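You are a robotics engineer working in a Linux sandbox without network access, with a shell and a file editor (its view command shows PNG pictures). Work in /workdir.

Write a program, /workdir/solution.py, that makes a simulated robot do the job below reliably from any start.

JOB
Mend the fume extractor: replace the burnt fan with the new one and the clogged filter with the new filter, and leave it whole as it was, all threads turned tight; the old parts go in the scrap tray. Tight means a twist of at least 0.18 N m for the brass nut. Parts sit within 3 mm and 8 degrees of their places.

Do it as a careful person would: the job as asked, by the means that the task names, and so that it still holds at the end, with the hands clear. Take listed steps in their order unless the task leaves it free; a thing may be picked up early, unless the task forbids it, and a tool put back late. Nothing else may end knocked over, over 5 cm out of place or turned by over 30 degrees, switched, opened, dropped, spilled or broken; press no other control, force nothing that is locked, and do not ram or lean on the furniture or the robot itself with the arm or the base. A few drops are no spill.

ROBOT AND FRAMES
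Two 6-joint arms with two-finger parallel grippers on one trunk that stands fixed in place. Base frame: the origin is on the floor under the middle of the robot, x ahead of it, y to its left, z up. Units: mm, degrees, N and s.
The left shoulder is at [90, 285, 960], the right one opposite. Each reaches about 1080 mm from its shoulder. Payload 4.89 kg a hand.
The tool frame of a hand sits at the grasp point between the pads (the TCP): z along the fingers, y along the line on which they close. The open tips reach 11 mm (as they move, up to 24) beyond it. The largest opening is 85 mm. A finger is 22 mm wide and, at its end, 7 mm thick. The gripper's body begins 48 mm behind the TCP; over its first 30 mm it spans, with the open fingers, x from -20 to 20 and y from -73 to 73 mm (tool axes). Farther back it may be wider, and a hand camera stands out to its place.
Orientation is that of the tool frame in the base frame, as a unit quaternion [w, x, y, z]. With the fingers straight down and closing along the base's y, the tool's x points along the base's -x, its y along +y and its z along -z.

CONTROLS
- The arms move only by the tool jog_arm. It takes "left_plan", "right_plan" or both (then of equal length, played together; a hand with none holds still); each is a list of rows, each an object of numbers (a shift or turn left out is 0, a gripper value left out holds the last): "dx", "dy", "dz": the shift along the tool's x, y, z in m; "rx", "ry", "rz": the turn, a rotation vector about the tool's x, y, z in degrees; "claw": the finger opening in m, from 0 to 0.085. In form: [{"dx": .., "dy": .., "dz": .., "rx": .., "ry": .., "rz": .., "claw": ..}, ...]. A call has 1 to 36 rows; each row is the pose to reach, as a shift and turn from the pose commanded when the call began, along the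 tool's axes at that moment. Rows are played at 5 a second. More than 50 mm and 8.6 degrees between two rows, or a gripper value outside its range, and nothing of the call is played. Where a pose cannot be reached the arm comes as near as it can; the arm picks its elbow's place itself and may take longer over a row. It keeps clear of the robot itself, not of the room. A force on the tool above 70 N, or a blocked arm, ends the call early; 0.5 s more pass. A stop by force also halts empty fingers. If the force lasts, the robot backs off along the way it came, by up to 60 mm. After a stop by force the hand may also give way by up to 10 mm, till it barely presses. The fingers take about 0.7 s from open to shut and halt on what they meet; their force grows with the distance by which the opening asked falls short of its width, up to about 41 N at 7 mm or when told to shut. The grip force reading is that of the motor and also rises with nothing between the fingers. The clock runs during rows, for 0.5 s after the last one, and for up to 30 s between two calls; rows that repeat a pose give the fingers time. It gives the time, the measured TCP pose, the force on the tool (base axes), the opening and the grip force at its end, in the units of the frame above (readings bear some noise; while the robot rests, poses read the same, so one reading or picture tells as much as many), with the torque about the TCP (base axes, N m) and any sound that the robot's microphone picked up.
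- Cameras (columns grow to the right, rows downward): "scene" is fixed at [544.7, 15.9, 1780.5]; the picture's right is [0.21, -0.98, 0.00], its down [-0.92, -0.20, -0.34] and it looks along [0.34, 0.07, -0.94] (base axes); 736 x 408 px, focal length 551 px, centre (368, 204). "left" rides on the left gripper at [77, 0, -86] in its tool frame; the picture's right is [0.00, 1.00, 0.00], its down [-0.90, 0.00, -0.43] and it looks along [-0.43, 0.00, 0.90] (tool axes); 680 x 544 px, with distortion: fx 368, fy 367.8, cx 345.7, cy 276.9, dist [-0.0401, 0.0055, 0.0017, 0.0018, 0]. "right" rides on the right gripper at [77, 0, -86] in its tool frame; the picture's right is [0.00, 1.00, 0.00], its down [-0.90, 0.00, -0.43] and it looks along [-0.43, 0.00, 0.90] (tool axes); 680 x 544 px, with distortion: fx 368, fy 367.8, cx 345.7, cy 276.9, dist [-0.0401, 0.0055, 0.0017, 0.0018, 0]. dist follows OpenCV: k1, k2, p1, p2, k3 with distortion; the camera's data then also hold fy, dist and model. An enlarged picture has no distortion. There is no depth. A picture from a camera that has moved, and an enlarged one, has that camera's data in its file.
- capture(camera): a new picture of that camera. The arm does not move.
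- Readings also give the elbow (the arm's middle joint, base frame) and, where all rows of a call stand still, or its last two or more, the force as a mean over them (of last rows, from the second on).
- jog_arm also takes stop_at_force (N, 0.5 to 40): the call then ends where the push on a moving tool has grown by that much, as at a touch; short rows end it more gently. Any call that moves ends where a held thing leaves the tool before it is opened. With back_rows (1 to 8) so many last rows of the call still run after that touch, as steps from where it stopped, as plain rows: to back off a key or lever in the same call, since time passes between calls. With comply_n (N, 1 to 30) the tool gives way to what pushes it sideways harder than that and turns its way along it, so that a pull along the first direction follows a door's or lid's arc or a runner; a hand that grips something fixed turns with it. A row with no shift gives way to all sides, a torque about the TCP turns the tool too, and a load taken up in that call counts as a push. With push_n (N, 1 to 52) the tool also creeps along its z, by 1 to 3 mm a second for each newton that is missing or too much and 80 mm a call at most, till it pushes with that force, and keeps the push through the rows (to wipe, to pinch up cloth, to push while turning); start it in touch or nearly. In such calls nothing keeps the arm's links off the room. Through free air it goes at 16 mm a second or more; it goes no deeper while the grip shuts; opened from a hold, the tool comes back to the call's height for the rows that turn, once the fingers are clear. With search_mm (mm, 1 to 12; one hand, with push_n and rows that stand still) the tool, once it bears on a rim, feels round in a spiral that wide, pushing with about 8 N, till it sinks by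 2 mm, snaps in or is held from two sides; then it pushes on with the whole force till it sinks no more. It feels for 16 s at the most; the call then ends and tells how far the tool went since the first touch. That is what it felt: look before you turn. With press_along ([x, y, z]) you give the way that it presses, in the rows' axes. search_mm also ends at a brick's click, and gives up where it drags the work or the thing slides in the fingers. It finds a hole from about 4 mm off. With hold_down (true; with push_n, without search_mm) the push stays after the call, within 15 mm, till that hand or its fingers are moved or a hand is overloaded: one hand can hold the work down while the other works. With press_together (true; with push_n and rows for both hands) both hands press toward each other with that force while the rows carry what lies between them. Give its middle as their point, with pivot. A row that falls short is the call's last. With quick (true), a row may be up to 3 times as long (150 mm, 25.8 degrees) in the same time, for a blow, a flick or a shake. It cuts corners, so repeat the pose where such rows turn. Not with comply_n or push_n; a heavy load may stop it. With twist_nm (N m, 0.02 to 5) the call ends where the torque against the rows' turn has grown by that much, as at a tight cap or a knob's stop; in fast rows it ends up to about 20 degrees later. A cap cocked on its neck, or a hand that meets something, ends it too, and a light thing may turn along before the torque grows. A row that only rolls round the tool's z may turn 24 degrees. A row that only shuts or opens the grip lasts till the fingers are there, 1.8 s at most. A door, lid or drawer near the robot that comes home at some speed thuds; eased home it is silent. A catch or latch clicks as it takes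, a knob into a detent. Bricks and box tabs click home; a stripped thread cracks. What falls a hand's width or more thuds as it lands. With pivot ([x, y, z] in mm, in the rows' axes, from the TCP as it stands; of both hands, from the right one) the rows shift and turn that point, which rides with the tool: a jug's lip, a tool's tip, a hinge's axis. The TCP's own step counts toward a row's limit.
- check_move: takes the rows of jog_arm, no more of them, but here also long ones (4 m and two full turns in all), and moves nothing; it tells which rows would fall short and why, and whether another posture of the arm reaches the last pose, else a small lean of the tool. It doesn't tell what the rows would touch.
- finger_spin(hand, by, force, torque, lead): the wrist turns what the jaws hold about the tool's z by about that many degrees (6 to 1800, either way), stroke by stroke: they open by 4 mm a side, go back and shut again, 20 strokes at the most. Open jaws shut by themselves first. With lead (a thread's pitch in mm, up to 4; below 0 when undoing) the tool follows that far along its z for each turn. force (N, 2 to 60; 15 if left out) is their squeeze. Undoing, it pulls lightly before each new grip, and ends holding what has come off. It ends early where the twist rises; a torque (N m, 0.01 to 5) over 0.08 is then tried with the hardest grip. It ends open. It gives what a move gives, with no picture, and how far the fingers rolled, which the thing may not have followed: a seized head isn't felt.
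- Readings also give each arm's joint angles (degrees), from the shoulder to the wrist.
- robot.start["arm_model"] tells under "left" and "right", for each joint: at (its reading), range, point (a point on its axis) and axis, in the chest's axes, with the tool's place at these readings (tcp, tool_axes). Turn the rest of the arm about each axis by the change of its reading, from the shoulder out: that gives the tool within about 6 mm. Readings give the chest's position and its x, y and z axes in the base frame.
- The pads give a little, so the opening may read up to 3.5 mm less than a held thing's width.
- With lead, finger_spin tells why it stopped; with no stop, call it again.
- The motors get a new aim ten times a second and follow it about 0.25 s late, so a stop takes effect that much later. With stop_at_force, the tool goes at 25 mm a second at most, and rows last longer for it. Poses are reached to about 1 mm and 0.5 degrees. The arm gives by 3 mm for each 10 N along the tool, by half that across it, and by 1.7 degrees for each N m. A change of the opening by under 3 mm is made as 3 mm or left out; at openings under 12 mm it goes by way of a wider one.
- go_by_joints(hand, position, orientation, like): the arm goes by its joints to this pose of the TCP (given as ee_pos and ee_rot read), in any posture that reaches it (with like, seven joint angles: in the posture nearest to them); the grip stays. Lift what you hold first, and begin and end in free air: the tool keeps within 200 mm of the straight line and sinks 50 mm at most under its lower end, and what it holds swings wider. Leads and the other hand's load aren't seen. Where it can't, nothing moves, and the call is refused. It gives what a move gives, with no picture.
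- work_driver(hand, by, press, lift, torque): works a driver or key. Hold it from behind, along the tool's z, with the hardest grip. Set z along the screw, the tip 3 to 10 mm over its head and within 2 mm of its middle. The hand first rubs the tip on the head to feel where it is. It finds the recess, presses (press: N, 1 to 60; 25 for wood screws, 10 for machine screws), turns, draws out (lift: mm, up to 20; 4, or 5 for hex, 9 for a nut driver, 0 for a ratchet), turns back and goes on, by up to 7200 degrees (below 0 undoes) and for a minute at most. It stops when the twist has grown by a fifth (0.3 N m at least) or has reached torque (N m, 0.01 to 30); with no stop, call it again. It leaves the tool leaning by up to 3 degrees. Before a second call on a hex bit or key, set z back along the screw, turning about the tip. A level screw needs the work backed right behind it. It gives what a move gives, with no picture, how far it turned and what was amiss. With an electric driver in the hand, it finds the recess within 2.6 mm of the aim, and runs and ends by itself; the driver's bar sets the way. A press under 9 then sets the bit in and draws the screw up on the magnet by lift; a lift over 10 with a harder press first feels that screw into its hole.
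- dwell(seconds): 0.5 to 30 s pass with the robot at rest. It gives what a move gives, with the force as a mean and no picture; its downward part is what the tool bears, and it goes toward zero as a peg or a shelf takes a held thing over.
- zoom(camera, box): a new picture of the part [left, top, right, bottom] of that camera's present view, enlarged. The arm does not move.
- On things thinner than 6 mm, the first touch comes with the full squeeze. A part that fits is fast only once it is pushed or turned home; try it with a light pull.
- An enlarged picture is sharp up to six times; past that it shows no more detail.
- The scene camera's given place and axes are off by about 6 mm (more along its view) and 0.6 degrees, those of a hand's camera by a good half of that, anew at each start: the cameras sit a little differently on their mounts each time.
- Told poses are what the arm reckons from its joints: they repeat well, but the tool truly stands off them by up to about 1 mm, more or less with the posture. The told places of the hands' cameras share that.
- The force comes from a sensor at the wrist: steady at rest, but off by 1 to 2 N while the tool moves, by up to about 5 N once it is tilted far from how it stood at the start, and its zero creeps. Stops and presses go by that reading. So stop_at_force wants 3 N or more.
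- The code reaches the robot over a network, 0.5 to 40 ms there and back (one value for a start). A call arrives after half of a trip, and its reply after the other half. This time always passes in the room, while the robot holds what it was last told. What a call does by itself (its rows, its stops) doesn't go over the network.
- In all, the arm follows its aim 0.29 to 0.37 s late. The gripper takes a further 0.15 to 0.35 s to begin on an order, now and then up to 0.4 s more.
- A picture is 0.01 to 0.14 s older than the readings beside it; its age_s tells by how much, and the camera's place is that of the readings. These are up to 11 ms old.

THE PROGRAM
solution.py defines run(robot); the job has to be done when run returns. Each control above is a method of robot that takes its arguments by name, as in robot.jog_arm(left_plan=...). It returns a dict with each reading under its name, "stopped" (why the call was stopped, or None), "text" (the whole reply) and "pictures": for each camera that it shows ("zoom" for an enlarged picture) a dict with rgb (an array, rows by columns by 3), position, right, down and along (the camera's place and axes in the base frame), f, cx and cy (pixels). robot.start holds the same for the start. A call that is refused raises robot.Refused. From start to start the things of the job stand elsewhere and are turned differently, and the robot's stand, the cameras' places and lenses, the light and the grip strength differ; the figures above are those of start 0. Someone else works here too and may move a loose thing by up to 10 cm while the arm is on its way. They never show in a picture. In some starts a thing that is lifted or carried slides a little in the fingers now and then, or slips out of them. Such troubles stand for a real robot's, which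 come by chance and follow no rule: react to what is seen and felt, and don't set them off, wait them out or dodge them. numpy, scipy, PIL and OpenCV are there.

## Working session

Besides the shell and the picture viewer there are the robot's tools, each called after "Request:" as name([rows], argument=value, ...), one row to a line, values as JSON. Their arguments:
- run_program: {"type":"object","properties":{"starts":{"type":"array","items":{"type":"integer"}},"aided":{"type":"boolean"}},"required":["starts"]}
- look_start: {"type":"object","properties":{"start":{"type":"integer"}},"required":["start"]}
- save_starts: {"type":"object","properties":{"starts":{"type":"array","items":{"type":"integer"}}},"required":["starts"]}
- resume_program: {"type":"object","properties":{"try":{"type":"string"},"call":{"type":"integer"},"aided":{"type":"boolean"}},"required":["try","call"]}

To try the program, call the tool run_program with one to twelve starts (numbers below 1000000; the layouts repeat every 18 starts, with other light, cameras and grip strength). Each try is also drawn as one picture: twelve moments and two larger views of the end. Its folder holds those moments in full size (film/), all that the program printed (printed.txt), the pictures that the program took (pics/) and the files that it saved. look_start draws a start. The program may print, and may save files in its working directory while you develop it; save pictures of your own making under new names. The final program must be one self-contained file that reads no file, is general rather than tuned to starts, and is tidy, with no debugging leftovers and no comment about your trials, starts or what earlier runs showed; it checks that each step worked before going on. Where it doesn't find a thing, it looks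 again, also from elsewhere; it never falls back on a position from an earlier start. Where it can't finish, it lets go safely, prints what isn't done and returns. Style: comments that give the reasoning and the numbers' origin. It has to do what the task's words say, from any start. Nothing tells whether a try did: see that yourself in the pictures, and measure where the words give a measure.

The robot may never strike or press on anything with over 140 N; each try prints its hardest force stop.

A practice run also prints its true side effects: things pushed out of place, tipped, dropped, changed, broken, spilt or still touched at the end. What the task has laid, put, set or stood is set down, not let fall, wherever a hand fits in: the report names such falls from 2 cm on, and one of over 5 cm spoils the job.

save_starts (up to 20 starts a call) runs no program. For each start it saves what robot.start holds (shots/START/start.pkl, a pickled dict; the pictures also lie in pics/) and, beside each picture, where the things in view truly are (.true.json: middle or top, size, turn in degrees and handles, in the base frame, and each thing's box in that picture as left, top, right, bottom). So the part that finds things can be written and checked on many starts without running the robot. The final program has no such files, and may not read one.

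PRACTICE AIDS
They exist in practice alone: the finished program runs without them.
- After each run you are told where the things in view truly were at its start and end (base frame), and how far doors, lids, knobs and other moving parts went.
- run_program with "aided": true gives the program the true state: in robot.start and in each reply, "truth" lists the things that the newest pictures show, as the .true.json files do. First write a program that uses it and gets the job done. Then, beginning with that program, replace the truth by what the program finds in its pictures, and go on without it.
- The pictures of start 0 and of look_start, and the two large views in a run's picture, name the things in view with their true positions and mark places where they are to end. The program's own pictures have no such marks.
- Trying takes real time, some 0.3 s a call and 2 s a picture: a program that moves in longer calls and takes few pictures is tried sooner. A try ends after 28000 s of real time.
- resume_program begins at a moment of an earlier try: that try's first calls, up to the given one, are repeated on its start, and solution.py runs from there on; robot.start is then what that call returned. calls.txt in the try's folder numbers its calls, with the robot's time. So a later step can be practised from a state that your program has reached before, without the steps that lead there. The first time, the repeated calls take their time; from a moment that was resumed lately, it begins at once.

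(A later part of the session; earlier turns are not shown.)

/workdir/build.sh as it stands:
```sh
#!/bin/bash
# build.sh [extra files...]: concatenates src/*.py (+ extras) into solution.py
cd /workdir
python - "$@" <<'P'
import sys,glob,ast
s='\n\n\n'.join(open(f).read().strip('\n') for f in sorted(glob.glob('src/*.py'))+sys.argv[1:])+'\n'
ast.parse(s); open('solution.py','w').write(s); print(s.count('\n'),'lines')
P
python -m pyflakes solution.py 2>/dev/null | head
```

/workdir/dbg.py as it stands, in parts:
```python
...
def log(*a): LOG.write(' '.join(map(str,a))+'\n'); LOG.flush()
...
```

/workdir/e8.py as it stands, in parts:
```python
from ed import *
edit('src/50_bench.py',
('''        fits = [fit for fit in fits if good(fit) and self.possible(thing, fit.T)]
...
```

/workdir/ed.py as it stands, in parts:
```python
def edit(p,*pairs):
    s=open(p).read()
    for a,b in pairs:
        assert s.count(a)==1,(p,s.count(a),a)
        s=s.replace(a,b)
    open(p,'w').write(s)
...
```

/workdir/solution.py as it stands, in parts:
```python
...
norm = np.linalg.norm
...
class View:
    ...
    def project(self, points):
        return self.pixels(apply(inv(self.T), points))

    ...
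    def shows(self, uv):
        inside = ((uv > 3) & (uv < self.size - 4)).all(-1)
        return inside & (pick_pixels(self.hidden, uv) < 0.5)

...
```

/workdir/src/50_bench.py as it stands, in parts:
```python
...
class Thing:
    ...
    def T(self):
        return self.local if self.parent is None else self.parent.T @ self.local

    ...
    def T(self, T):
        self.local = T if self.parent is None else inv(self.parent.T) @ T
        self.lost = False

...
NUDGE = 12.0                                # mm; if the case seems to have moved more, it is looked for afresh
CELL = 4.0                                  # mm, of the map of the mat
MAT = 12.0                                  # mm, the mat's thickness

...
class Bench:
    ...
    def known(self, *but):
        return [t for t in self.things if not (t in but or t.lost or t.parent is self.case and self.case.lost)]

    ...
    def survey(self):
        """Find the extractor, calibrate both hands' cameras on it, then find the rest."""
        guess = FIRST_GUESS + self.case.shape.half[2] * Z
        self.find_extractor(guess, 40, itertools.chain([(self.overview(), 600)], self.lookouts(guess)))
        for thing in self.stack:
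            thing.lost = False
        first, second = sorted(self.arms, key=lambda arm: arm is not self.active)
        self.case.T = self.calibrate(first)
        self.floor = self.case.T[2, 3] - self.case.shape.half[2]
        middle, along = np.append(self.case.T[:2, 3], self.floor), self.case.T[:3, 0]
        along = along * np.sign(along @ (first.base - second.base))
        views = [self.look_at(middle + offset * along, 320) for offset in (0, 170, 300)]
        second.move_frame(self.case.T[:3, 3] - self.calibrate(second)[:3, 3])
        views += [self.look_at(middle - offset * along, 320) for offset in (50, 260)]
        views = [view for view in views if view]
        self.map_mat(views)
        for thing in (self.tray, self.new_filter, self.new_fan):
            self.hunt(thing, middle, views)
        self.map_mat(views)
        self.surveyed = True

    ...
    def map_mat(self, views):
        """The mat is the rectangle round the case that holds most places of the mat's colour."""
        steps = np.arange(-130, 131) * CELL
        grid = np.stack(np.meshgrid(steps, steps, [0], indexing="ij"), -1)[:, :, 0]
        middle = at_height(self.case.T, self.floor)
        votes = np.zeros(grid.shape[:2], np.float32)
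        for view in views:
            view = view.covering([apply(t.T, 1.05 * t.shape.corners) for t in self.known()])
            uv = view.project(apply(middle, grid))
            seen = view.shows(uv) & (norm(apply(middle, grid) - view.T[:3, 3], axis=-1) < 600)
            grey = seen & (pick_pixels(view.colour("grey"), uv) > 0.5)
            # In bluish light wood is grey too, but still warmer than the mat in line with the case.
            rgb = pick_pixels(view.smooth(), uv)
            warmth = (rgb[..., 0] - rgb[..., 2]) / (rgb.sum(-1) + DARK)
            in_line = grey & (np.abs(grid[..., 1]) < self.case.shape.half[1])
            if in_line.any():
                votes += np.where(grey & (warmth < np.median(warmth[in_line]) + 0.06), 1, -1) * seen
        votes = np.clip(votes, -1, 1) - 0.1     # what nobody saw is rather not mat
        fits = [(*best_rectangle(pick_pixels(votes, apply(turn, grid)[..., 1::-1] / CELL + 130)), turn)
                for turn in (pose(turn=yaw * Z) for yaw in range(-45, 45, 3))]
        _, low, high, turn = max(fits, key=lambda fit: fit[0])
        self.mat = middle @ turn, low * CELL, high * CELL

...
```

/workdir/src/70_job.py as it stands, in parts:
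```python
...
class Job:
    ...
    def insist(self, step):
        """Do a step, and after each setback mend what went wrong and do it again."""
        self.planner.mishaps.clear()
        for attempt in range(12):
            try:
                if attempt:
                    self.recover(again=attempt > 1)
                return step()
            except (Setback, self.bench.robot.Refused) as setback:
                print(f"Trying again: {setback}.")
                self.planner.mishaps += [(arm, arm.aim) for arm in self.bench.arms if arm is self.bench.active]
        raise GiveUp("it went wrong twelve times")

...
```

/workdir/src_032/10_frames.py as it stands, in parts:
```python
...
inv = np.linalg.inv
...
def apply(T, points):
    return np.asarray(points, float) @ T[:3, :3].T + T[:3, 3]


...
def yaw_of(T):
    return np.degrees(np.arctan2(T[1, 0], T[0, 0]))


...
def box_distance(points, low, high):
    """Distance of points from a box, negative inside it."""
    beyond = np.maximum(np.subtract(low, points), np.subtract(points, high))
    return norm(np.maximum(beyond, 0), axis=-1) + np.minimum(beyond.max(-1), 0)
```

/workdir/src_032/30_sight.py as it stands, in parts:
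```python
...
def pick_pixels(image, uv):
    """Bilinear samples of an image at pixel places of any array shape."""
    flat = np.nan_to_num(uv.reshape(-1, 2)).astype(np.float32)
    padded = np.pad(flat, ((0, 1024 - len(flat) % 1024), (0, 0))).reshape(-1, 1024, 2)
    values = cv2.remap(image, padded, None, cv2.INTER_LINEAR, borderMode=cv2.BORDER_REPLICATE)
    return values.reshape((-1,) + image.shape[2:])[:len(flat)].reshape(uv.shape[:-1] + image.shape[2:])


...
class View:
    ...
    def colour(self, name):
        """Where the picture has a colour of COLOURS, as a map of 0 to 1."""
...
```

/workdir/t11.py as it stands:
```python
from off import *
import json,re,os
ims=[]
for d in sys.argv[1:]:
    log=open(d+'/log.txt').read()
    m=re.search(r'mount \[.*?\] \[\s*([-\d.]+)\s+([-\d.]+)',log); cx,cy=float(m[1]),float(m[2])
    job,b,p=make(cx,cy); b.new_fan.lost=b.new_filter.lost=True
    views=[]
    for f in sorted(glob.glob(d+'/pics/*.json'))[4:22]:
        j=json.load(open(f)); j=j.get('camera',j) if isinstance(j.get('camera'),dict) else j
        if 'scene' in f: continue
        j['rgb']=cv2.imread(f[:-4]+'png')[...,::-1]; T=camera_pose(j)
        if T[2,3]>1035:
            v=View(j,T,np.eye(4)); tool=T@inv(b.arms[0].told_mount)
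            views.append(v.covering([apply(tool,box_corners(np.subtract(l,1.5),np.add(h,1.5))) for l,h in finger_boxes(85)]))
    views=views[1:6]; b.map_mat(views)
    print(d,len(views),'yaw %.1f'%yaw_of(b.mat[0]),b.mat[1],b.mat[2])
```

```bash
cd /workdir && python - <<'E'
from ed import *
edit('src/50_bench.py',("for offset in (50, 260)]","for offset in (50, 180, 320)]"),
("""        votes = np.clip(votes, -1, 1) - 0.1     # what nobody saw is rather not mat
""","""        votes = np.clip(votes, -1, 1) - 0.1     # what nobody saw is rather not mat
        for thing in self.known():
            votes[box_distance(apply(inv(thing.T) @ middle, grid), -thing.shape.half, thing.shape.half) < 10] = 1
"""))
E
python t11.py runs/033* runs/030* 2>&1 | cut -c1-100; grep -n "inside_mat" src/*.py | cut -c1-150; python off.py 2>&1 | head -16 | cut -c1-170
```

```text
runs/033_start1027 5 yaw -90.0 [-330. -166.] [414.  90.]
runs/033_start1042 5 yaw -90.0 [-410. -162.] [406.  94.]
runs/033_start1045 5 yaw -90.0 [-306. -158.] [410.  94.]
runs/033_start1050 5 yaw -90.0 [-414. -162.] [402.  98.]
runs/030_start72 5 yaw -90.0 [-414. -162.] [382.  94.]
runs/030_start73 5 yaw -90.0 [-406. -166.] [410.  90.]
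runs/030_start75 5 yaw -90.0 [-414. -170.] [414.  94.]
runs/030_start76 5 yaw -90.0 [-362. -166.] [414.  98.]
runs/030_start77 5 yaw -90.0 [-410. -166.] [402.  94.]
runs/030_start78 5 yaw -90.0 [-410. -162.] [410.  94.]
runs/030_start79 5 yaw -90.0 [-410. -166.] [386.  94.]
runs/030_start81 5 yaw -90.0 [-414. -162.] [398.  94.]
src/50_bench.py:92:        inside = np.zeros(len(points)) if self.mat is None else self.inside_mat(points)
src/50_bench.py:258:            seeds = seeds[self.inside_mat(seeds[:, :3, 3]) > -70]
src/50_bench.py:303:        beside = self.inside_mat(fit.T[None, :3, 3])[0] < thing.shape.half[0]
src/50_bench.py:473:    def inside_mat(self, points):
src/50_bench.py:480:        return self.floor - MAT * (self.inside_mat(points) < -2 * CELL)
src/60_plan.py:94:        height, beside = points[:, 2] - self.bench.floor, -self.bench.inside_mat(points)
src/60_plan.py:145:            gain = (room - 10 * max(rubbing, 0) - max(35 - bench.inside_mat(body + 60 * way).min(), 0)
src/60_plan.py:191:        spots = spots[bench.inside_mat(spots) > shape.half[1]]
src/60_plan.py:197:            edge = bench.inside_mat(outline).min(1)
src/70_job.py:41:                and self.bench.inside_mat(corners).min() > 0 and not self.in_tray(thing))
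(817, -50)
first nut [817.  -95.  865.5] y-90.0 t0.0 cost 23 right 38 lean 0 tip [ 0.   0.  -5.3] -> [ 817.  -170.   769.5] y-90.0 t0.0 lean 0 1.6s
second nut [817.   -5.  865.5] y-90.0 t0.0 cost 25 left 38 lean 0 tip [ 0.   0.  -5.3] -> [772.   85.  769.5] y-90.0 t0.0 lean 0 1.8s
grille [817. -50. 853.] y-90.0 t0.0 cost 16 right 68 lean 0 tip [ 0.   0.  -2.8] -> [ 712. -170.  767.] y-90.0 t0.0 lean 0 0.2s
clogged filter [817. -50. 840.] y-90.0 t0.0 cost 22 right 68 lean 0 tip [ 0.   0.  -5.8] -> [ 837. -284.  774.] y-90.0 t0.0 lean 0 4.3s
duct [817. -50. 825.] y-90.0 t0.0 cost 13 right 68 lean 0 tip [ 0.   0.  -4.8] -> [712. -20. 769.] y-90.0 t0.0 lean 0 0.1s
burnt fan [817. -50. 808.] y-90.0 t0.0 cost 17 right 62 lean 0 tip [ 0.   0.  -7.8] -> [ 837. -387.  776.] y-90.0 t0.0 lean 0 3.6s
first nut [717.  -30.  769.5] y30.0 t180.0 cost 93 right 38 lean 55 tip [ 0.   6.9 -3.7] -> [742. 115. 778.] y-0.0 t90.0 lean 35 10.7s
first nut [717. -30. 775.] y30.0 t90.0 no grip 5.5s; push -380 left [724.8 -59.  804.8] y-165.0 t180.0 [-16.8  62.8   3. ] 0.5s
first nut [717.  -30.  772.3] y30.0 t45.0 cost 68 left 38 lean 10 tip [-0.  -4.5  5.4] -> [712.   40.  769.5] y-30.0 t0.0 lean 55 10.6s
new fan [ 717. -170.  772.] y30.0 t180.0 cost 85 right 62 lean 35 tip [ 0.  -1.   1.5] -> [712. 145. 790.] y180.0 t90.0 lean 55 22.3s
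new fan [ 717. -170.  787.] y30.0 t90.0 cost 61 right 62 lean 55 tip [-0.  -1.8 -2.6] -> [ 712. -185.  772.] y180.0 t0.0 lean 35 10.6s
0.36263160397152205
grille [750.  -40.  785.1] y-90.0 t47.0 no grip 0.0s; push -7 left [ 750.  -118.   800.9] y180.0 t180.0 [ 0. 65.  3.] 5.5s
grille [738. -40. 767.] y-90.0 t0.0 no grip 2.7s; push -16 left [ 738.  -118.   789.2] y180.0 t180.0 [ 0. 65.  3.] 5.1s
grille [709. -40. 790.] y-90.0 t90.0 no grip 0.0s; push -287 left [730.  -40.  834.2] y180.0 t180.0 [-65.   0.   3.] 0.3s
```

```bash
cd /workdir && sed -i 's/b.new_fan.lost=b.new_filter.lost=True/b.new_fan.lost=b.new_filter.lost=b.tray.lost=True/' t11.py && python t11.py runs/033* runs/030* runs/023* 2>&1 | cut -c6-100 | paste - - ; python - <<'E'
from ed import *
edit('src/50_bench.py',
("""                votes += np.where(grey & (warmth < np.median(warmth[in_line]) + 0.06), 1, -1) * seen
""","""                tray = pick_pixels(view.colour(self.tray.shape.colour), uv) > 0.5       # it covers much of the mat
                votes += np.where(grey & (warmth < np.median(warmth[in_line]) + 0.06) | tray, 1, -1) * seen
"""))
E
echo; python t11.py runs/033* runs/031* runs/030* runs/023* runs/022* 2>&1 | cut -c6-100 | paste - -
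```

```text
033_start1027 5 yaw -90.0 [-330. -166.] [414.  90.]	033_start1042 5 yaw -90.0 [-410. -162.] [174.  94.]
033_start1045 5 yaw -90.0 [-306. -158.] [174.  94.]	033_start1050 5 yaw -90.0 [-414. -162.] [166.  98.]
030_start72 5 yaw -90.0 [-414. -162.] [178.  94.]	030_start73 5 yaw -90.0 [-406. -166.] [170.  90.]
030_start75 5 yaw -90.0 [-414. -170.] [414.  94.]	030_start76 5 yaw -90.0 [-362. -166.] [414.  98.]
030_start77 5 yaw -90.0 [-410. -166.] [178.  90.]	030_start78 5 yaw -90.0 [-410. -162.] [178.  94.]
030_start79 5 yaw -90.0 [-410. -166.] [182.  94.]	030_start81 5 yaw -90.0 [-414. -166.] [170.  94.]
023_start56 4 yaw -90.0 [-414. -158.] [166.  98.]	023_start60 5 yaw -90.0 [-414. -166.] [170.  90.]
023_start61 5 yaw -90.0 [-310. -166.] [174.  94.]	023_start66 5 yaw -90.0 [-322. -162.] [410.  98.]
023_start67 5 yaw -90.0 [-414. -170.] [182.  94.]	023_start68 5 yaw -90.0 [-410. -162.] [174.  94.]
023_start70 5 yaw -90.0 [-290. -166.] [410.  94.]	023_start71 5 yaw -90.0 [-406. -158.] [178.  94.]

033_start1027 5 yaw -90.0 [-330. -166.] [414.  90.]	033_start1042 5 yaw -90.0 [-410. -162.] [406.  94.]
033_start1045 5 yaw -90.0 [-306. -158.] [410.  94.]	033_start1050 5 yaw -90.0 [-414. -162.] [398.  98.]
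031_start1026 5 yaw -90.0 [-410. -162.] [402.  98.]	031_start1028 5 yaw -90.0 [-418. -162.] [394.  98.]
031_start1030 5 yaw -90.0 [-406. -162.] [398.  90.]	031_start1033 5 yaw -90.0 [-406. -162.] [414.  94.]
031_start1034 5 yaw -90.0 [-294. -162.] [410.  98.]	031_start1037 5 yaw -90.0 [-350. -166.] [414.  98.]
030_start72 5 yaw -90.0 [-414. -162.] [378.  94.]	030_start73 5 yaw -90.0 [-406. -166.] [410.  90.]
030_start75 5 yaw -90.0 [-414. -170.] [414.  94.]	030_start76 5 yaw -90.0 [-362. -166.] [414.  98.]
030_start77 5 yaw -90.0 [-410. -166.] [402.  94.]	030_start78 5 yaw -90.0 [-410. -162.] [410.  94.]
030_start79 5 yaw -90.0 [-410. -166.] [378.  94.]	030_start81 5 yaw -90.0 [-414. -162.] [398.  94.]
023_start56 4 yaw -90.0 [-414. -158.] [410.  98.]	023_start60 5 yaw -90.0 [-414. -162.] [402.  90.]
023_start61 5 yaw -90.0 [-310. -162.] [394.  94.]	023_start66 5 yaw -90.0 [-322. -162.] [410.  98.]
023_start67 5 yaw -90.0 [-414. -170.] [410.  94.]	023_start68 5 yaw -90.0 [-410. -162.] [410.  94.]
023_start70 5 yaw -90.0 [-290. -166.] [410.  94.]	023_start71 5 yaw -90.0 [-406. -158.] [414.  94.]
022_start37 5 yaw -90.0 [-410. -166.] [410.  90.]	022_start38 5 yaw -90.0 [-414. -166.] [378.  90.]
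022_start44 5 yaw -90.0 [-414. -158.] [414.  94.]	022_start45 5 yaw -90.0 [-406. -166.] [410.  90.]
022_start48 5 yaw -90.0 [-338. -162.] [406.  94.]	022_start49 5 yaw -90.0 [-410. -166.] [394.  90.]
022_start52 4 yaw -90.0 [-290. -162.] [402.  90.]	022_start53 5 yaw -90.0 [-414. -166.] [406.  94.]
```

```bash
cd /workdir && python - <<'E'
from ed import *
edit('src/70_job.py',
("""            except (Setback, self.bench.robot.Refused) as setback:
""","""            except (Setback, self.bench.robot.Refused, np.linalg.LinAlgError) as setback:
"""))
E
cat >> dbg.py <<'E'
_mm=Bench.map_mat
def map_mat(self,views):
    _mm(self,views); log('  MAT',len(views),'yaw %.1f'%yaw_of(self.mat[0]),self.mat[1],self.mat[2])
Bench.map_mat=map_mat
E
./build.sh dbg.py; awk 'length>120' src/*.py | head
```

```text
2107 lines
```

Request:
run_program(starts=[98,100,101,102,105,106])

```text
start 98: the program ran to its end; ended at 1542 s after 464 calls; force stops 0; side effects: none; picture: runs/034_start98/film.png
truly, at the start (base frame, mm): new fan middle [726.0, 160.0, 772.0], turned -17.0 degrees; fan duct middle [767.0, -50.0, 825.0], turned -90.0 degrees; new filter middle [652.0, -12.0, 770.0], turned -103.0 degrees; intake grille middle [767.0, -50.0, 853.0], turned -90.0 degrees; brass nut middle [767.0, -5.0, 866.0], turned -90.0 degrees; brass nut middle [767.0, -95.0, 866.0], turned -90.0 degrees; burnt fan middle [767.0, -50.0, 808.0], turned -90.0 degrees; clogged filter middle [767.0, -50.0, 840.0], turned -90.0 degrees; scrap top [787.0, -320.0, 766.0], turned -90.0 degrees; scrap tray middle [787.0, -320.0, 774.0], turned -90.0 degrees; blue press top middle [731.0, -543.0, 850.0], turned to 0.0 degrees (shut 0.0, open 20.0); extractor case middle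 [767.0, -50.0, 816.0], turned -90.0 degrees; gel bottle cap middle [731.0, -543.0, 836.0], turned 154.0 degrees; project board middle [732.0, -50.0, 756.0], turned -90.0 degrees; hand gel bottle middle [731.0, -543.0, 794.0], turned 154.0 degrees
truly, at the end (base frame, mm): new fan middle [766.0, -50.0, 808.0], turned -89.0 degrees; fan duct middle [766.0, -51.0, 825.0], turned -89.0 degrees; new filter middle [766.0, -50.0, 840.0], turned -89.0 degrees; intake grille middle [767.0, -50.0, 853.0], turned -89.0 degrees; brass nut middle [765.0, -5.0, 866.0], turned -120.0 degrees; brass nut middle [766.0, -95.0, 866.0], turned -94.0 degrees; burnt fan middle [788.0, -254.0, 776.0], turned -90.0 degrees; clogged filter middle [787.0, -357.0, 774.0], turned -90.0 degrees; scrap top [787.0, -320.0, 766.0], turned -90.0 degrees; blue press top middle [731.0, -543.0, 850.0], turned to 0.0 degrees (shut 0.0, open 20.0); gel bottle cap middle [731.0, -543.0, 836.0], turned 154.0 degrees; hand gel bottle middle [731.0, -543.0, 794.0], turned 154.0 degrees
truly, parts that move: blue press top turns from 0 (shut) to 20 (open) degrees: 0 at the start, 0 to 0 on the way, 0 at the end
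The extractor is mended.

start 100: the program ran to its end; ended at 1892 s after 620 calls; force stops 0; side effects: none; picture: runs/034_start100/film.png
truly, at the start (base frame, mm): new fan middle [732.0, 154.0, 772.0], turned -23.0 degrees; fan duct middle [867.0, 50.0, 825.0], turned -90.0 degrees; new filter middle [783.0, 350.0, 770.0], turned 122.0 degrees; intake grille middle [867.0, 50.0, 853.0], turned -90.0 degrees; brass nut middle [867.0, 95.0, 866.0], turned -90.0 degrees; brass nut middle [867.0, 5.0, 866.0], turned -90.0 degrees; burnt fan middle [867.0, 50.0, 808.0], turned -90.0 degrees; clogged filter middle [867.0, 50.0, 840.0], turned -90.0 degrees; scrap top [887.0, -220.0, 766.0], turned -90.0 degrees; rechargeable battery middle [987.0, 301.0, 778.0], turned 21.0 degrees
truly, at the end (base frame, mm): new fan middle [867.0, 49.0, 808.0], turned -90.0 degrees; fan duct middle [867.0, 49.0, 825.0], turned -90.0 degrees; new filter middle [867.0, 49.0, 840.0], turned 90.0 degrees; intake grille middle [867.0, 50.0, 853.0], turned -90.0 degrees; brass nut middle [866.0, 94.0, 866.0], turned 63.0 degrees; brass nut middle [866.0, 4.0, 866.0], turned 60.0 degrees; burnt fan middle [888.0, -289.0, 776.0], turned -90.0 degrees; clogged filter middle [887.0, -184.0, 774.0], turned -90.0 degrees; scrap top [887.0, -220.0, 766.0], turned -90.0 degrees; blue press top middle [831.0, -443.0, 850.0], turned to 0.0 degrees (shut 0.0, open 20.0); gel bottle cap middle [831.0, -443.0, 836.0], turned 154.0 degrees
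truly, parts that move: blue press top turns from 0 (shut) to 20 (open) degrees: 0 at the start, 0 to 0 on the way, 0 at the end; battery tester lid turns from 0 (shut) to 125 (open) degrees: -0 at the start, -0 to -0 on the way, -0 at the end; battery charger lid turns from 0 (shut) to 125 (open) degrees: -0 at the start, -0 to -0 on the way, -0 at the end; test button slides from 0 (shut) to 2 (open) mm: -0 at the start, -0 to -0 on the way, -0 at the end
Trying again: the grille is not where it was.
Trying again: the grille slipped out of the fingers.
Trying again: the grille slipped out of the fingers.
Trying again: the first nut slipped out of the fingers.
The extractor is mended.

start 101: the program ran to its end; ended at 1595 s after 474 calls; force stops 0; side effects: none; picture: runs/034_start101/film.png
truly, at the start (base frame, mm): new fan middle [817.0, 140.0, 772.0], turned 61.0 degrees; fan duct middle [817.0, -50.0, 825.0], turned -90.0 degrees; new filter middle [817.0, 261.0, 770.0], turned 90.0 degrees; intake grille middle [817.0, -50.0, 853.0], turned -90.0 degrees; brass nut middle [817.0, -5.0, 866.0], turned -90.0 degrees; brass nut middle [817.0, -95.0, 866.0], turned -90.0 degrees; burnt fan middle [817.0, -50.0, 808.0], turned -90.0 degrees; clogged filter middle [817.0, -50.0, 840.0], turned -90.0 degrees; scrap top [837.0, -320.0, 766.0], turned -90.0 degrees; scrap tray middle [837.0, -320.0, 774.0], turned -90.0 degrees; extractor case middle [817.0, -50.0, 816.0], turned -90.0 degrees; blue press top middle [781.0, -543.0, 850.0], turned to 0.0 degrees (shut 0.0, open 20.0); project board middle [782.0, -50.0, 756.0], turned -90.0 degrees; gel bottle cap middle [781.0, -543.0, 836.0], turned 154.0 degrees; hand gel bottle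 middle [781.0, -543.0, 794.0], turned 154.0 degrees
truly, at the end (base frame, mm): new fan middle [817.0, -50.0, 808.0], turned 89.0 degrees; fan duct middle [817.0, -50.0, 825.0], turned -91.0 degrees; new filter middle [817.0, -50.0, 840.0], turned 89.0 degrees; intake grille middle [817.0, -50.0, 853.0], turned -91.0 degrees; brass nut middle [817.0, -5.0, 866.0], turned 37.0 degrees; brass nut middle [816.0, -95.0, 866.0], turned -25.0 degrees; burnt fan middle [838.0, -387.0, 776.0], turned -90.0 degrees; clogged filter middle [837.0, -284.0, 774.0], turned -90.0 degrees; scrap top [837.0, -320.0, 766.0], turned -90.0 degrees; blue press top middle [781.0, -543.0, 850.0], turned to 0.0 degrees (shut 0.0, open 20.0); gel bottle cap middle [781.0, -543.0, 836.0], turned 154.0 degrees; hand gel bottle middle [781.0, -543.0, 794.0], turned 154.0 degrees
truly, parts that move: blue press top turns from 0 (shut) to 20 (open) degrees: 0 at the start, 0 to 0 on the way, 0 at the end
The extractor is mended.

start 102: the program ran to its end; ended at 1919 s after 612 calls; force stops 0; side effects: none; picture: runs/034_start102/film.png
truly, at the start (base frame, mm): new fan middle [866.0, -6.0, 771.0], turned -128.0 degrees; fan duct middle [767.0, -100.0, 825.0], turned -90.0 degrees; new filter middle [788.0, 181.0, 770.0], turned 101.0 degrees; intake grille middle [767.0, -100.0, 853.0], turned -90.0 degrees; brass nut middle [767.0, -55.0, 866.0], turned -90.0 degrees; brass nut middle [767.0, -145.0, 866.0], turned -90.0 degrees; burnt fan middle [767.0, -100.0, 808.0], turned -90.0 degrees; clogged filter middle [767.0, -100.0, 840.0], turned -90.0 degrees; scrap top [787.0, -370.0, 766.0], turned -90.0 degrees; scrap tray middle [787.0, -370.0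, 774.0], turned -90.0 degrees; extractor case middle [767.0, -100.0, 816.0], turned -90.0 degrees; project board middle [732.0, -100.0, 756.0], turned -90.0 degrees; blue press top middle [731.0, -593.0, 850.0], turned to 0.0 degrees (shut 0.0, open 20.0); rechargeable battery middle [887.0, 151.0, 778.0], turned 21.0 degrees; gel bottle cap middle [731.0, -593.0, 836.0], turned 154.0 degrees; rechargeable battery middle [887.0, 115.0, 778.0], turned 58.0 degrees
truly, at the end (base frame, mm): new fan middle [767.0, -101.0, 808.0], turned 179.0 degrees; fan duct middle [766.0, -100.0, 825.0], turned -91.0 degrees; new filter middle [766.0, -101.0, 840.0], turned 89.0 degrees; intake grille middle [766.0, -101.0, 853.0], turned -91.0 degrees; brass nut middle [767.0, -56.0, 866.0], turned -48.0 degrees; brass nut middle [766.0, -146.0, 866.0], turned -147.0 degrees; burnt fan middle [788.0, -303.0, 776.0], turned -90.0 degrees; clogged filter middle [787.0, -406.0, 774.0], turned -90.0 degrees; scrap top [787.0, -370.0, 766.0], turned -90.0 degrees; blue press top middle [731.0, -593.0, 850.0], turned to 0.0 degrees (shut 0.0, open 20.0); gel bottle cap middle [731.0, -593.0, 836.0], turned 154.0 degrees; hand gel bottle middle [731.0, -593.0, 794.0], turned 154.0 degrees
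truly, parts that move: blue press top turns from 0 (shut) to 20 (open) degrees: 0 at the start, 0 to 0 on the way, 0 at the end
Trying again: the new fan does not show in the fingers.
Trying again: the first nut slipped out of the fingers.
Trying again: the first nut is not where it was.
Trying again: the case is not where it was.
The extractor is mended.

start 105: the program ran to its end; ended at 1742 s after 492 calls; force stops 0; side effects: none; picture: runs/034_start105/film.png
truly, at the start (base frame, mm): new fan middle [696.0, 207.0, 772.0], turned 164.0 degrees; fan duct middle [817.0, -50.0, 825.0], turned -90.0 degrees; new filter middle [795.0, 269.0, 770.0], turned 90.0 degrees; intake grille middle [817.0, -50.0, 853.0], turned -90.0 degrees; brass nut middle [817.0, -5.0, 866.0], turned -90.0 degrees; brass nut middle [817.0, -95.0, 866.0], turned -90.0 degrees; burnt fan middle [817.0, -50.0, 808.0], turned -90.0 degrees; clogged filter middle [817.0, -50.0, 840.0], turned -90.0 degrees; scrap top [837.0, -320.0, 766.0], turned -90.0 degrees
truly, at the end (base frame, mm): new fan middle [815.0, -51.0, 808.0], turned 90.0 degrees; fan duct middle [815.0, -51.0, 825.0], turned -90.0 degrees; new filter middle [815.0, -50.0, 840.0], turned 90.0 degrees; intake grille middle [816.0, -51.0, 853.0], turned -90.0 degrees; brass nut middle [816.0, -6.0, 866.0], turned -6.0 degrees; brass nut middle [816.0, -96.0, 866.0], turned -24.0 degrees; burnt fan middle [837.0, -388.0, 776.0], turned -90.0 degrees; clogged filter middle [837.0, -284.0, 774.0], turned -90.0 degrees; scrap top [837.0, -320.0, 766.0], turned -90.0 degrees; blue press top middle [781.0, -543.0, 850.0], turned to 0.0 degrees (shut 0.0, open 20.0); gel bottle cap middle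 [781.0, -543.0, 836.0], turned 154.0 degrees; hand gel bottle middle [781.0, -543.0, 794.0], turned 154.0 degrees
truly, parts that move: blue press top turns from 0 (shut) to 20 (open) degrees: 0 at the start, 0 to 0 on the way, 0 at the end
Trying again: the second nut slipped out of the fingers.
The extractor is mended.

start 106: the program ran to its end; ended at 1536 s after 482 calls; force stops 0; side effects: none; picture: runs/034_start106/film.png
truly, at the start (base frame, mm): new fan middle [669.0, 209.0, 772.0], turned 173.0 degrees; fan duct middle [717.0, -100.0, 825.0], turned -90.0 degrees; new filter middle [743.0, 46.0, 770.0], turned -3.0 degrees; intake grille middle [717.0, -100.0, 853.0], turned -90.0 degrees; brass nut middle [717.0, -55.0, 866.0], turned -90.0 degrees; brass nut middle [717.0, -145.0, 866.0], turned -90.0 degrees; burnt fan middle [717.0, -100.0, 808.0], turned -90.0 degrees; clogged filter middle [717.0, -100.0, 840.0], turned -90.0 degrees; scrap top [737.0, -370.0, 766.0], turned -90.0 degrees; scrap tray middle [737.0, -370.0, 774.0], turned -90.0 degrees; blue press top middle [681.0, -593.0, 850.0], turned to 0.0 degrees (shut 0.0, open 20.0); gel bottle cap middle [681.0, -593.0, 836.0], turned 154.0 degrees; hand gel bottle middle [681.0, -593.0, 794.0], turned 154.0 degrees; extractor case middle [717.0, -100.0, 816.0], turned -90.0 degrees; project board middle [682.0, -100.0, 756.0], turned -90.0 degrees
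truly, at the end (base frame, mm): new fan middle [716.0, -100.0, 808.0], turned 180.0 degrees; fan duct middle [716.0, -100.0, 825.0], turned -90.0 degrees; new filter middle [717.0, -100.0, 840.0], turned -90.0 degrees; intake grille middle [716.0, -100.0, 853.0], turned -90.0 degrees; brass nut middle [716.0, -55.0, 866.0], turned -105.0 degrees; brass nut middle [716.0, -145.0, 866.0], turned -126.0 degrees; burnt fan middle [737.0, -437.0, 776.0], turned -90.0 degrees; clogged filter middle [738.0, -334.0, 774.0], turned -90.0 degrees; scrap top [737.0, -370.0, 766.0], turned -90.0 degrees; blue press top middle [681.0, -593.0, 850.0], turned to 0.0 degrees (shut 0.0, open 20.0); gel bottle cap middle [681.0, -593.0, 836.0], turned 154.0 degrees; hand gel bottle middle [681.0, -593.0, 794.0], turned 154.0 degrees; scrap tray middle [737.0, -370.0, 774.0], turned -90.0 degrees
truly, parts that move: blue press top turns from 0 (shut) to 20 (open) degrees: 0 at the start, 0 to 0 on the way, 0 at the end
Trying again: the grille is not where it was.
The extractor is mended.
```

```bash
cd /workdir && grep -h "  MAT" runs/034*/log.txt | paste - -; for s in 100 102; do echo == $s; grep -n -B4 "!!!!! Trying" runs/034_start$s/log.txt | cut -c1-165; done
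```

```text
  MAT 6 yaw -90.1 [-410. -162.] [406.  94.]	  MAT 6 yaw -90.1 [-410. -162.] [406.  94.]
  MAT 6 yaw 90.0 [-406.  -94.] [410. 162.]	  MAT 6 yaw 90.0 [-406.  -94.] [410. 162.]
  MAT 6 yaw 90.1 [-374.  -94.] [410. 162.]	  MAT 6 yaw 90.1 [-378.  -94.] [410. 162.]
  MAT 6 yaw -90.1 [-410. -162.] [406.  94.]	  MAT 6 yaw -90.1 [-410. -162.] [406.  94.]
  MAT 6 yaw -90.2 [-410. -162.] [406.  94.]	  MAT 6 yaw -90.2 [-410. -162.] [406.  94.]
  MAT 6 yaw -89.9 [-410. -162.] [406.  94.]	  MAT 6 yaw -89.9 [-410. -162.] [406.  94.]
== 100
324-   #150 track white 112 [866.3  49.  840.8] y-90.6 t0.2 s0.93 n169 c1.00 q0.84  | from [866.4  49.  840.8]
325-===== fit ['grille'] 00:03:44 cpu 121
326-  plan grille cost 1.8 left 68 lean 0 0.1s
327-   #151 track teal 112 [763.5 -92.8 767.6] y-90.7 t0.0 s0.43 n77 c0.54 q0.40 BAD | from [ 761.1 -115.4  767.6]
328:!!!!! Trying again: the grille is not where it was.
--
343-1072s l grip [763.8 -57.6 785.1] w 55.9 F [0.4, -1.0, 3.7] G 32.3  
344-1074s l lift [763.6 -57.4 799.3] w 55.9 F [0.4, -0.7, -0.8] G 31.8  
345-   #159 check_grip teal 112 [-0.3  0.  17.7] y-0.3 t179.7 s0.95 n157 c1.00 q0.84  | from [-0.3 -0.1 17.8]
346-1076s l travel [764.1 -57.7 900.6] w 42.9 F [0.2, -0.7, -0.1] G 2.2 stopped in row 6 (left hand): the held thing left the tool;  
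347:!!!!! Trying again: the grille slipped out of the fingers.
--
381-1158s l grip [764.9 -57.9 785.4] w 55.9 F [-0.2, -0.4, 3.8] G 32.1  
382-1160s l lift [765.  -57.8 799.7] w 55.9 F [0.0, -0.5, -0.5] G 31.8  
383-   #186 check_grip teal 112 [-0.4  0.  18. ] y0.1 t179.9 s0.95 n158 c1.00 q0.84  | from [-0.1  0.6 17.7]
384-1163s l travel [764.7 -57.7 908.2] w 34.3 F [0.2, -0.8, -0.6] G 2.2 stopped in row 8 (left hand): the held thing left the tool;  ['heard: thud']
385:!!!!! Trying again: the grille slipped out of the fingers.
--
438-1272s l grip [867.  187.3 789.7] w 26.0 F [0.1, -0.8, 0.1] G 31.7  
439-1274s l lift [867.  186.9 804.4] w 26.0 F [0.3, -0.8, -1.2] G 32.1  
440-   #216 check_grip yellow 26 [-0.2 -0.2 18.8] y-149.4 t174.9 s1.00 n54 c1.00 q0.96  | from [-0.2 -0.7 19.1]
441-1276s l travel [866.9 187.1 841.1] w 0.0 F [0.0, -0.7, -0.5] G 25.1 stopped in row 4 (left hand): the held thing left the tool;  
442:!!!!! Trying again: the first nut slipped out of the fingers.
== 102
247-858s l lift [856.1   9.7 812.4] w 49.9 F [0.5, 0.5, 0.8] G 38.9  
248-   #120 check_grip blue 50 [-13.7   0.2  30.1] y-180.0 t155.7 s0.93 n136 c0.70 q0.89  | from [-13.   -0.2  29.6]
249-   #121 check_grip blue 50 [-12.3   0.   28.5] y180.0 t155.8 s0.48 n68 c0.76 q0.38 BAD | from [-13.7   0.2  30.1]
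250-   #122 check_grip blue 50 [-12.3   0.   28.5] y180.0 t155.8 s0.48 n68 c0.76 q0.38 BAD | from [-13.7   0.2  30.1]
251:!!!!! Trying again: the new fan does not show in the fingers.
--
381-1105s l grip [766.1  35.5 789.2] w 25.5 F [0.6, 0.3, 1.3] G 38.9  
382-1106s l lift [765.9  35.2 803.8] w 25.5 F [0.7, 0.9, 0.6] G 38.9  
383-   #177 check_grip yellow 26 [-0.4  0.1 18.9] y29.8 t179.8 s1.00 n53 c1.00 q0.99  | from [-0.4 -0.2 19.3]
384-1109s l travel [765.8  34.3 906.1] w 0.0 F [0.6, 0.5, 1.1] G 31.6 stopped in row 8 (left hand): the held thing left the tool;  
385:!!!!! Trying again: the first nut slipped out of the fingers.
--
401-   #191 confirm yellow 26 [706.5  34.6 769.8] y112.8 t179.3 s0.79 n147 c0.96 q0.71  | from [724.1  32.3 756.9]
402-   #192 confirm yellow 26 [706.2  34.3 764.6] y64.4 t11.8 s0.68 n109 c0.96 q0.63  | from [715.7  50.  759. ]
403-  plan first nut cost 93.2 left 38 lean 55 15.4s
404-   #193 track yellow 26 [706.7  35.  770. ] y-128.2 t180.0 s0.54 n50 c0.49 q0.51 BAD | from [706.5  34.6 770. ]
405:!!!!! Trying again: the first nut is not where it was.
--
463-   #230 check_grip yellow 26 [-7.4  0.1 23.6] y83.0 t124.8 s0.95 n54 c0.94 q0.93  | from [-7.5  0.3 23.4]
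464-   #231 check_grip yellow 26 [-7.4  0.2 23.5] y83.1 t124.3 s0.93 n53 c0.94 q0.88  | from [-7.4  0.1 23.6]
465-   #232 track_by_top teal 112 [ 766.6 -103.6  853.7] y90.0 t0.2 s0.87 n34 c0.41 q0.83 BAD | from [ 766.6 -102.4  853.7]
466-   #233 track white 160 None s0.00 n0 c0.00 q0.00 BAD | from [ 766.8 -102.   780.5]
467:!!!!! Trying again: the case is not where it was.
```

```bash
cd /workdir && cp solution.py sol_034_dbg.py && cp -r src src_034 && python - <<'E'
from ed import *
edit('src/50_bench.py',
("        steps = np.arange(-130, 131) * CELL\n","        steps = np.arange(-MAP, MAP + 1) * CELL\n"),
("/ CELL + 130))","/ CELL + MAP))"),
("CELL = 4.0                                  # mm, of the map of the mat\n","CELL, MAP = 4.0, 130                        # the mat is mapped in cells of 4 mm, so many to each side of the case\n"),
("""            uv = view.project(apply(middle, grid))
            seen = view.shows(uv) & (norm(apply(middle, grid) - view.T[:3, 3], axis=-1) < 600)
""","""            uv = view.project(places)
            seen = view.shows(uv) & (norm(places - view.T[:3, 3], axis=-1) < 600)
"""),
("""        votes = np.zeros(grid.shape[:2], np.float32)
""","""        places, votes = apply(middle, grid), np.zeros(grid.shape[:2], np.float32)
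"""),
("apply(inv(thing.T) @ middle, grid)","apply(inv(thing.T), places)"))
E
./build.sh; awk 'length>120' solution.py | head; python t11.py runs/034* | cut -c6-100; sed -n '/def map_mat/,/def ground/p' solution.py; grep -n "log(\|pickle\|open(\|imwrite\|truth\|print(" solution.py
```

```text
2039 lines
034_start100 5 yaw -90.0 [-410. -162.] [410.  94.]
034_start101 5 yaw -90.0 [-334. -166.] [406.  94.]
034_start102 5 yaw -90.0 [-330. -162.] [370.  94.]
034_start105 5 yaw -90.0 [-334. -162.] [410.  94.]
034_start106 5 yaw -90.0 [-410. -166.] [410.  94.]
034_start98 5 yaw -90.0 [-406. -162.] [406.  94.]
    def map_mat(self, views):
        """The mat is the rectangle round the case that holds most places of the mat's colour."""
        steps = np.arange(-MAP, MAP + 1) * CELL
        grid = np.stack(np.meshgrid(steps, steps, [0], indexing="ij"), -1)[:, :, 0]
        middle = at_height(self.case.T, self.floor)
        places, votes = apply(middle, grid), np.zeros(grid.shape[:2], np.float32)
        for view in views:
            view = view.covering([apply(t.T, 1.05 * t.shape.corners) for t in self.known()])
            uv = view.project(places)
            seen = view.shows(uv) & (norm(places - view.T[:3, 3], axis=-1) < 600)
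            grey = seen & (pick_pixels(view.colour("grey"), uv) > 0.5)
            # In bluish light wood is grey too, but still warmer than the mat in line with the case.
            rgb = pick_pixels(view.smooth(), uv)
            warmth = (rgb[..., 0] - rgb[..., 2]) / (rgb.sum(-1) + DARK)
            in_line = grey & (np.abs(grid[..., 1]) < self.case.shape.half[1])
            if in_line.any():
                tray = pick_pixels(view.colour(self.tray.shape.colour), uv) > 0.5       # it covers much of the mat
                votes += np.where(grey & (warmth < np.median(warmth[in_line]) + 0.06) | tray, 1, -1) * seen
        votes = np.clip(votes, -1, 1) - 0.1     # what nobody saw is rather not mat
        for thing in self.known():
            votes[box_distance(apply(inv(thing.T), places), -thing.shape.half, thing.shape.half) < 10] = 1
        fits = [(*best_rectangle(pick_pixels(votes, apply(turn, grid)[..., 1::-1] / CELL + MAP)), turn)
                for turn in (pose(turn=yaw * Z) for yaw in range(-45, 45, 3))]
        _, low, high, turn = max(fits, key=lambda fit: fit[0])
        self.mat = middle @ turn, low * CELL, high * CELL

    def inside_mat(self, points):
        """How far points lie inside the mat's outline; negative outside it."""
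        T, low, high = self.mat
        return -box_distance(apply(inv(T), points)[..., :2], low, high)

    def ground(self, points):
1949:                print(f"Trying again: {setback}.")
2037:            print(f"Stopped, since {reason}. Not done: {', '.join(name for name, _ in steps[k:])}.")
2039:    print("The extractor is mended.")
```

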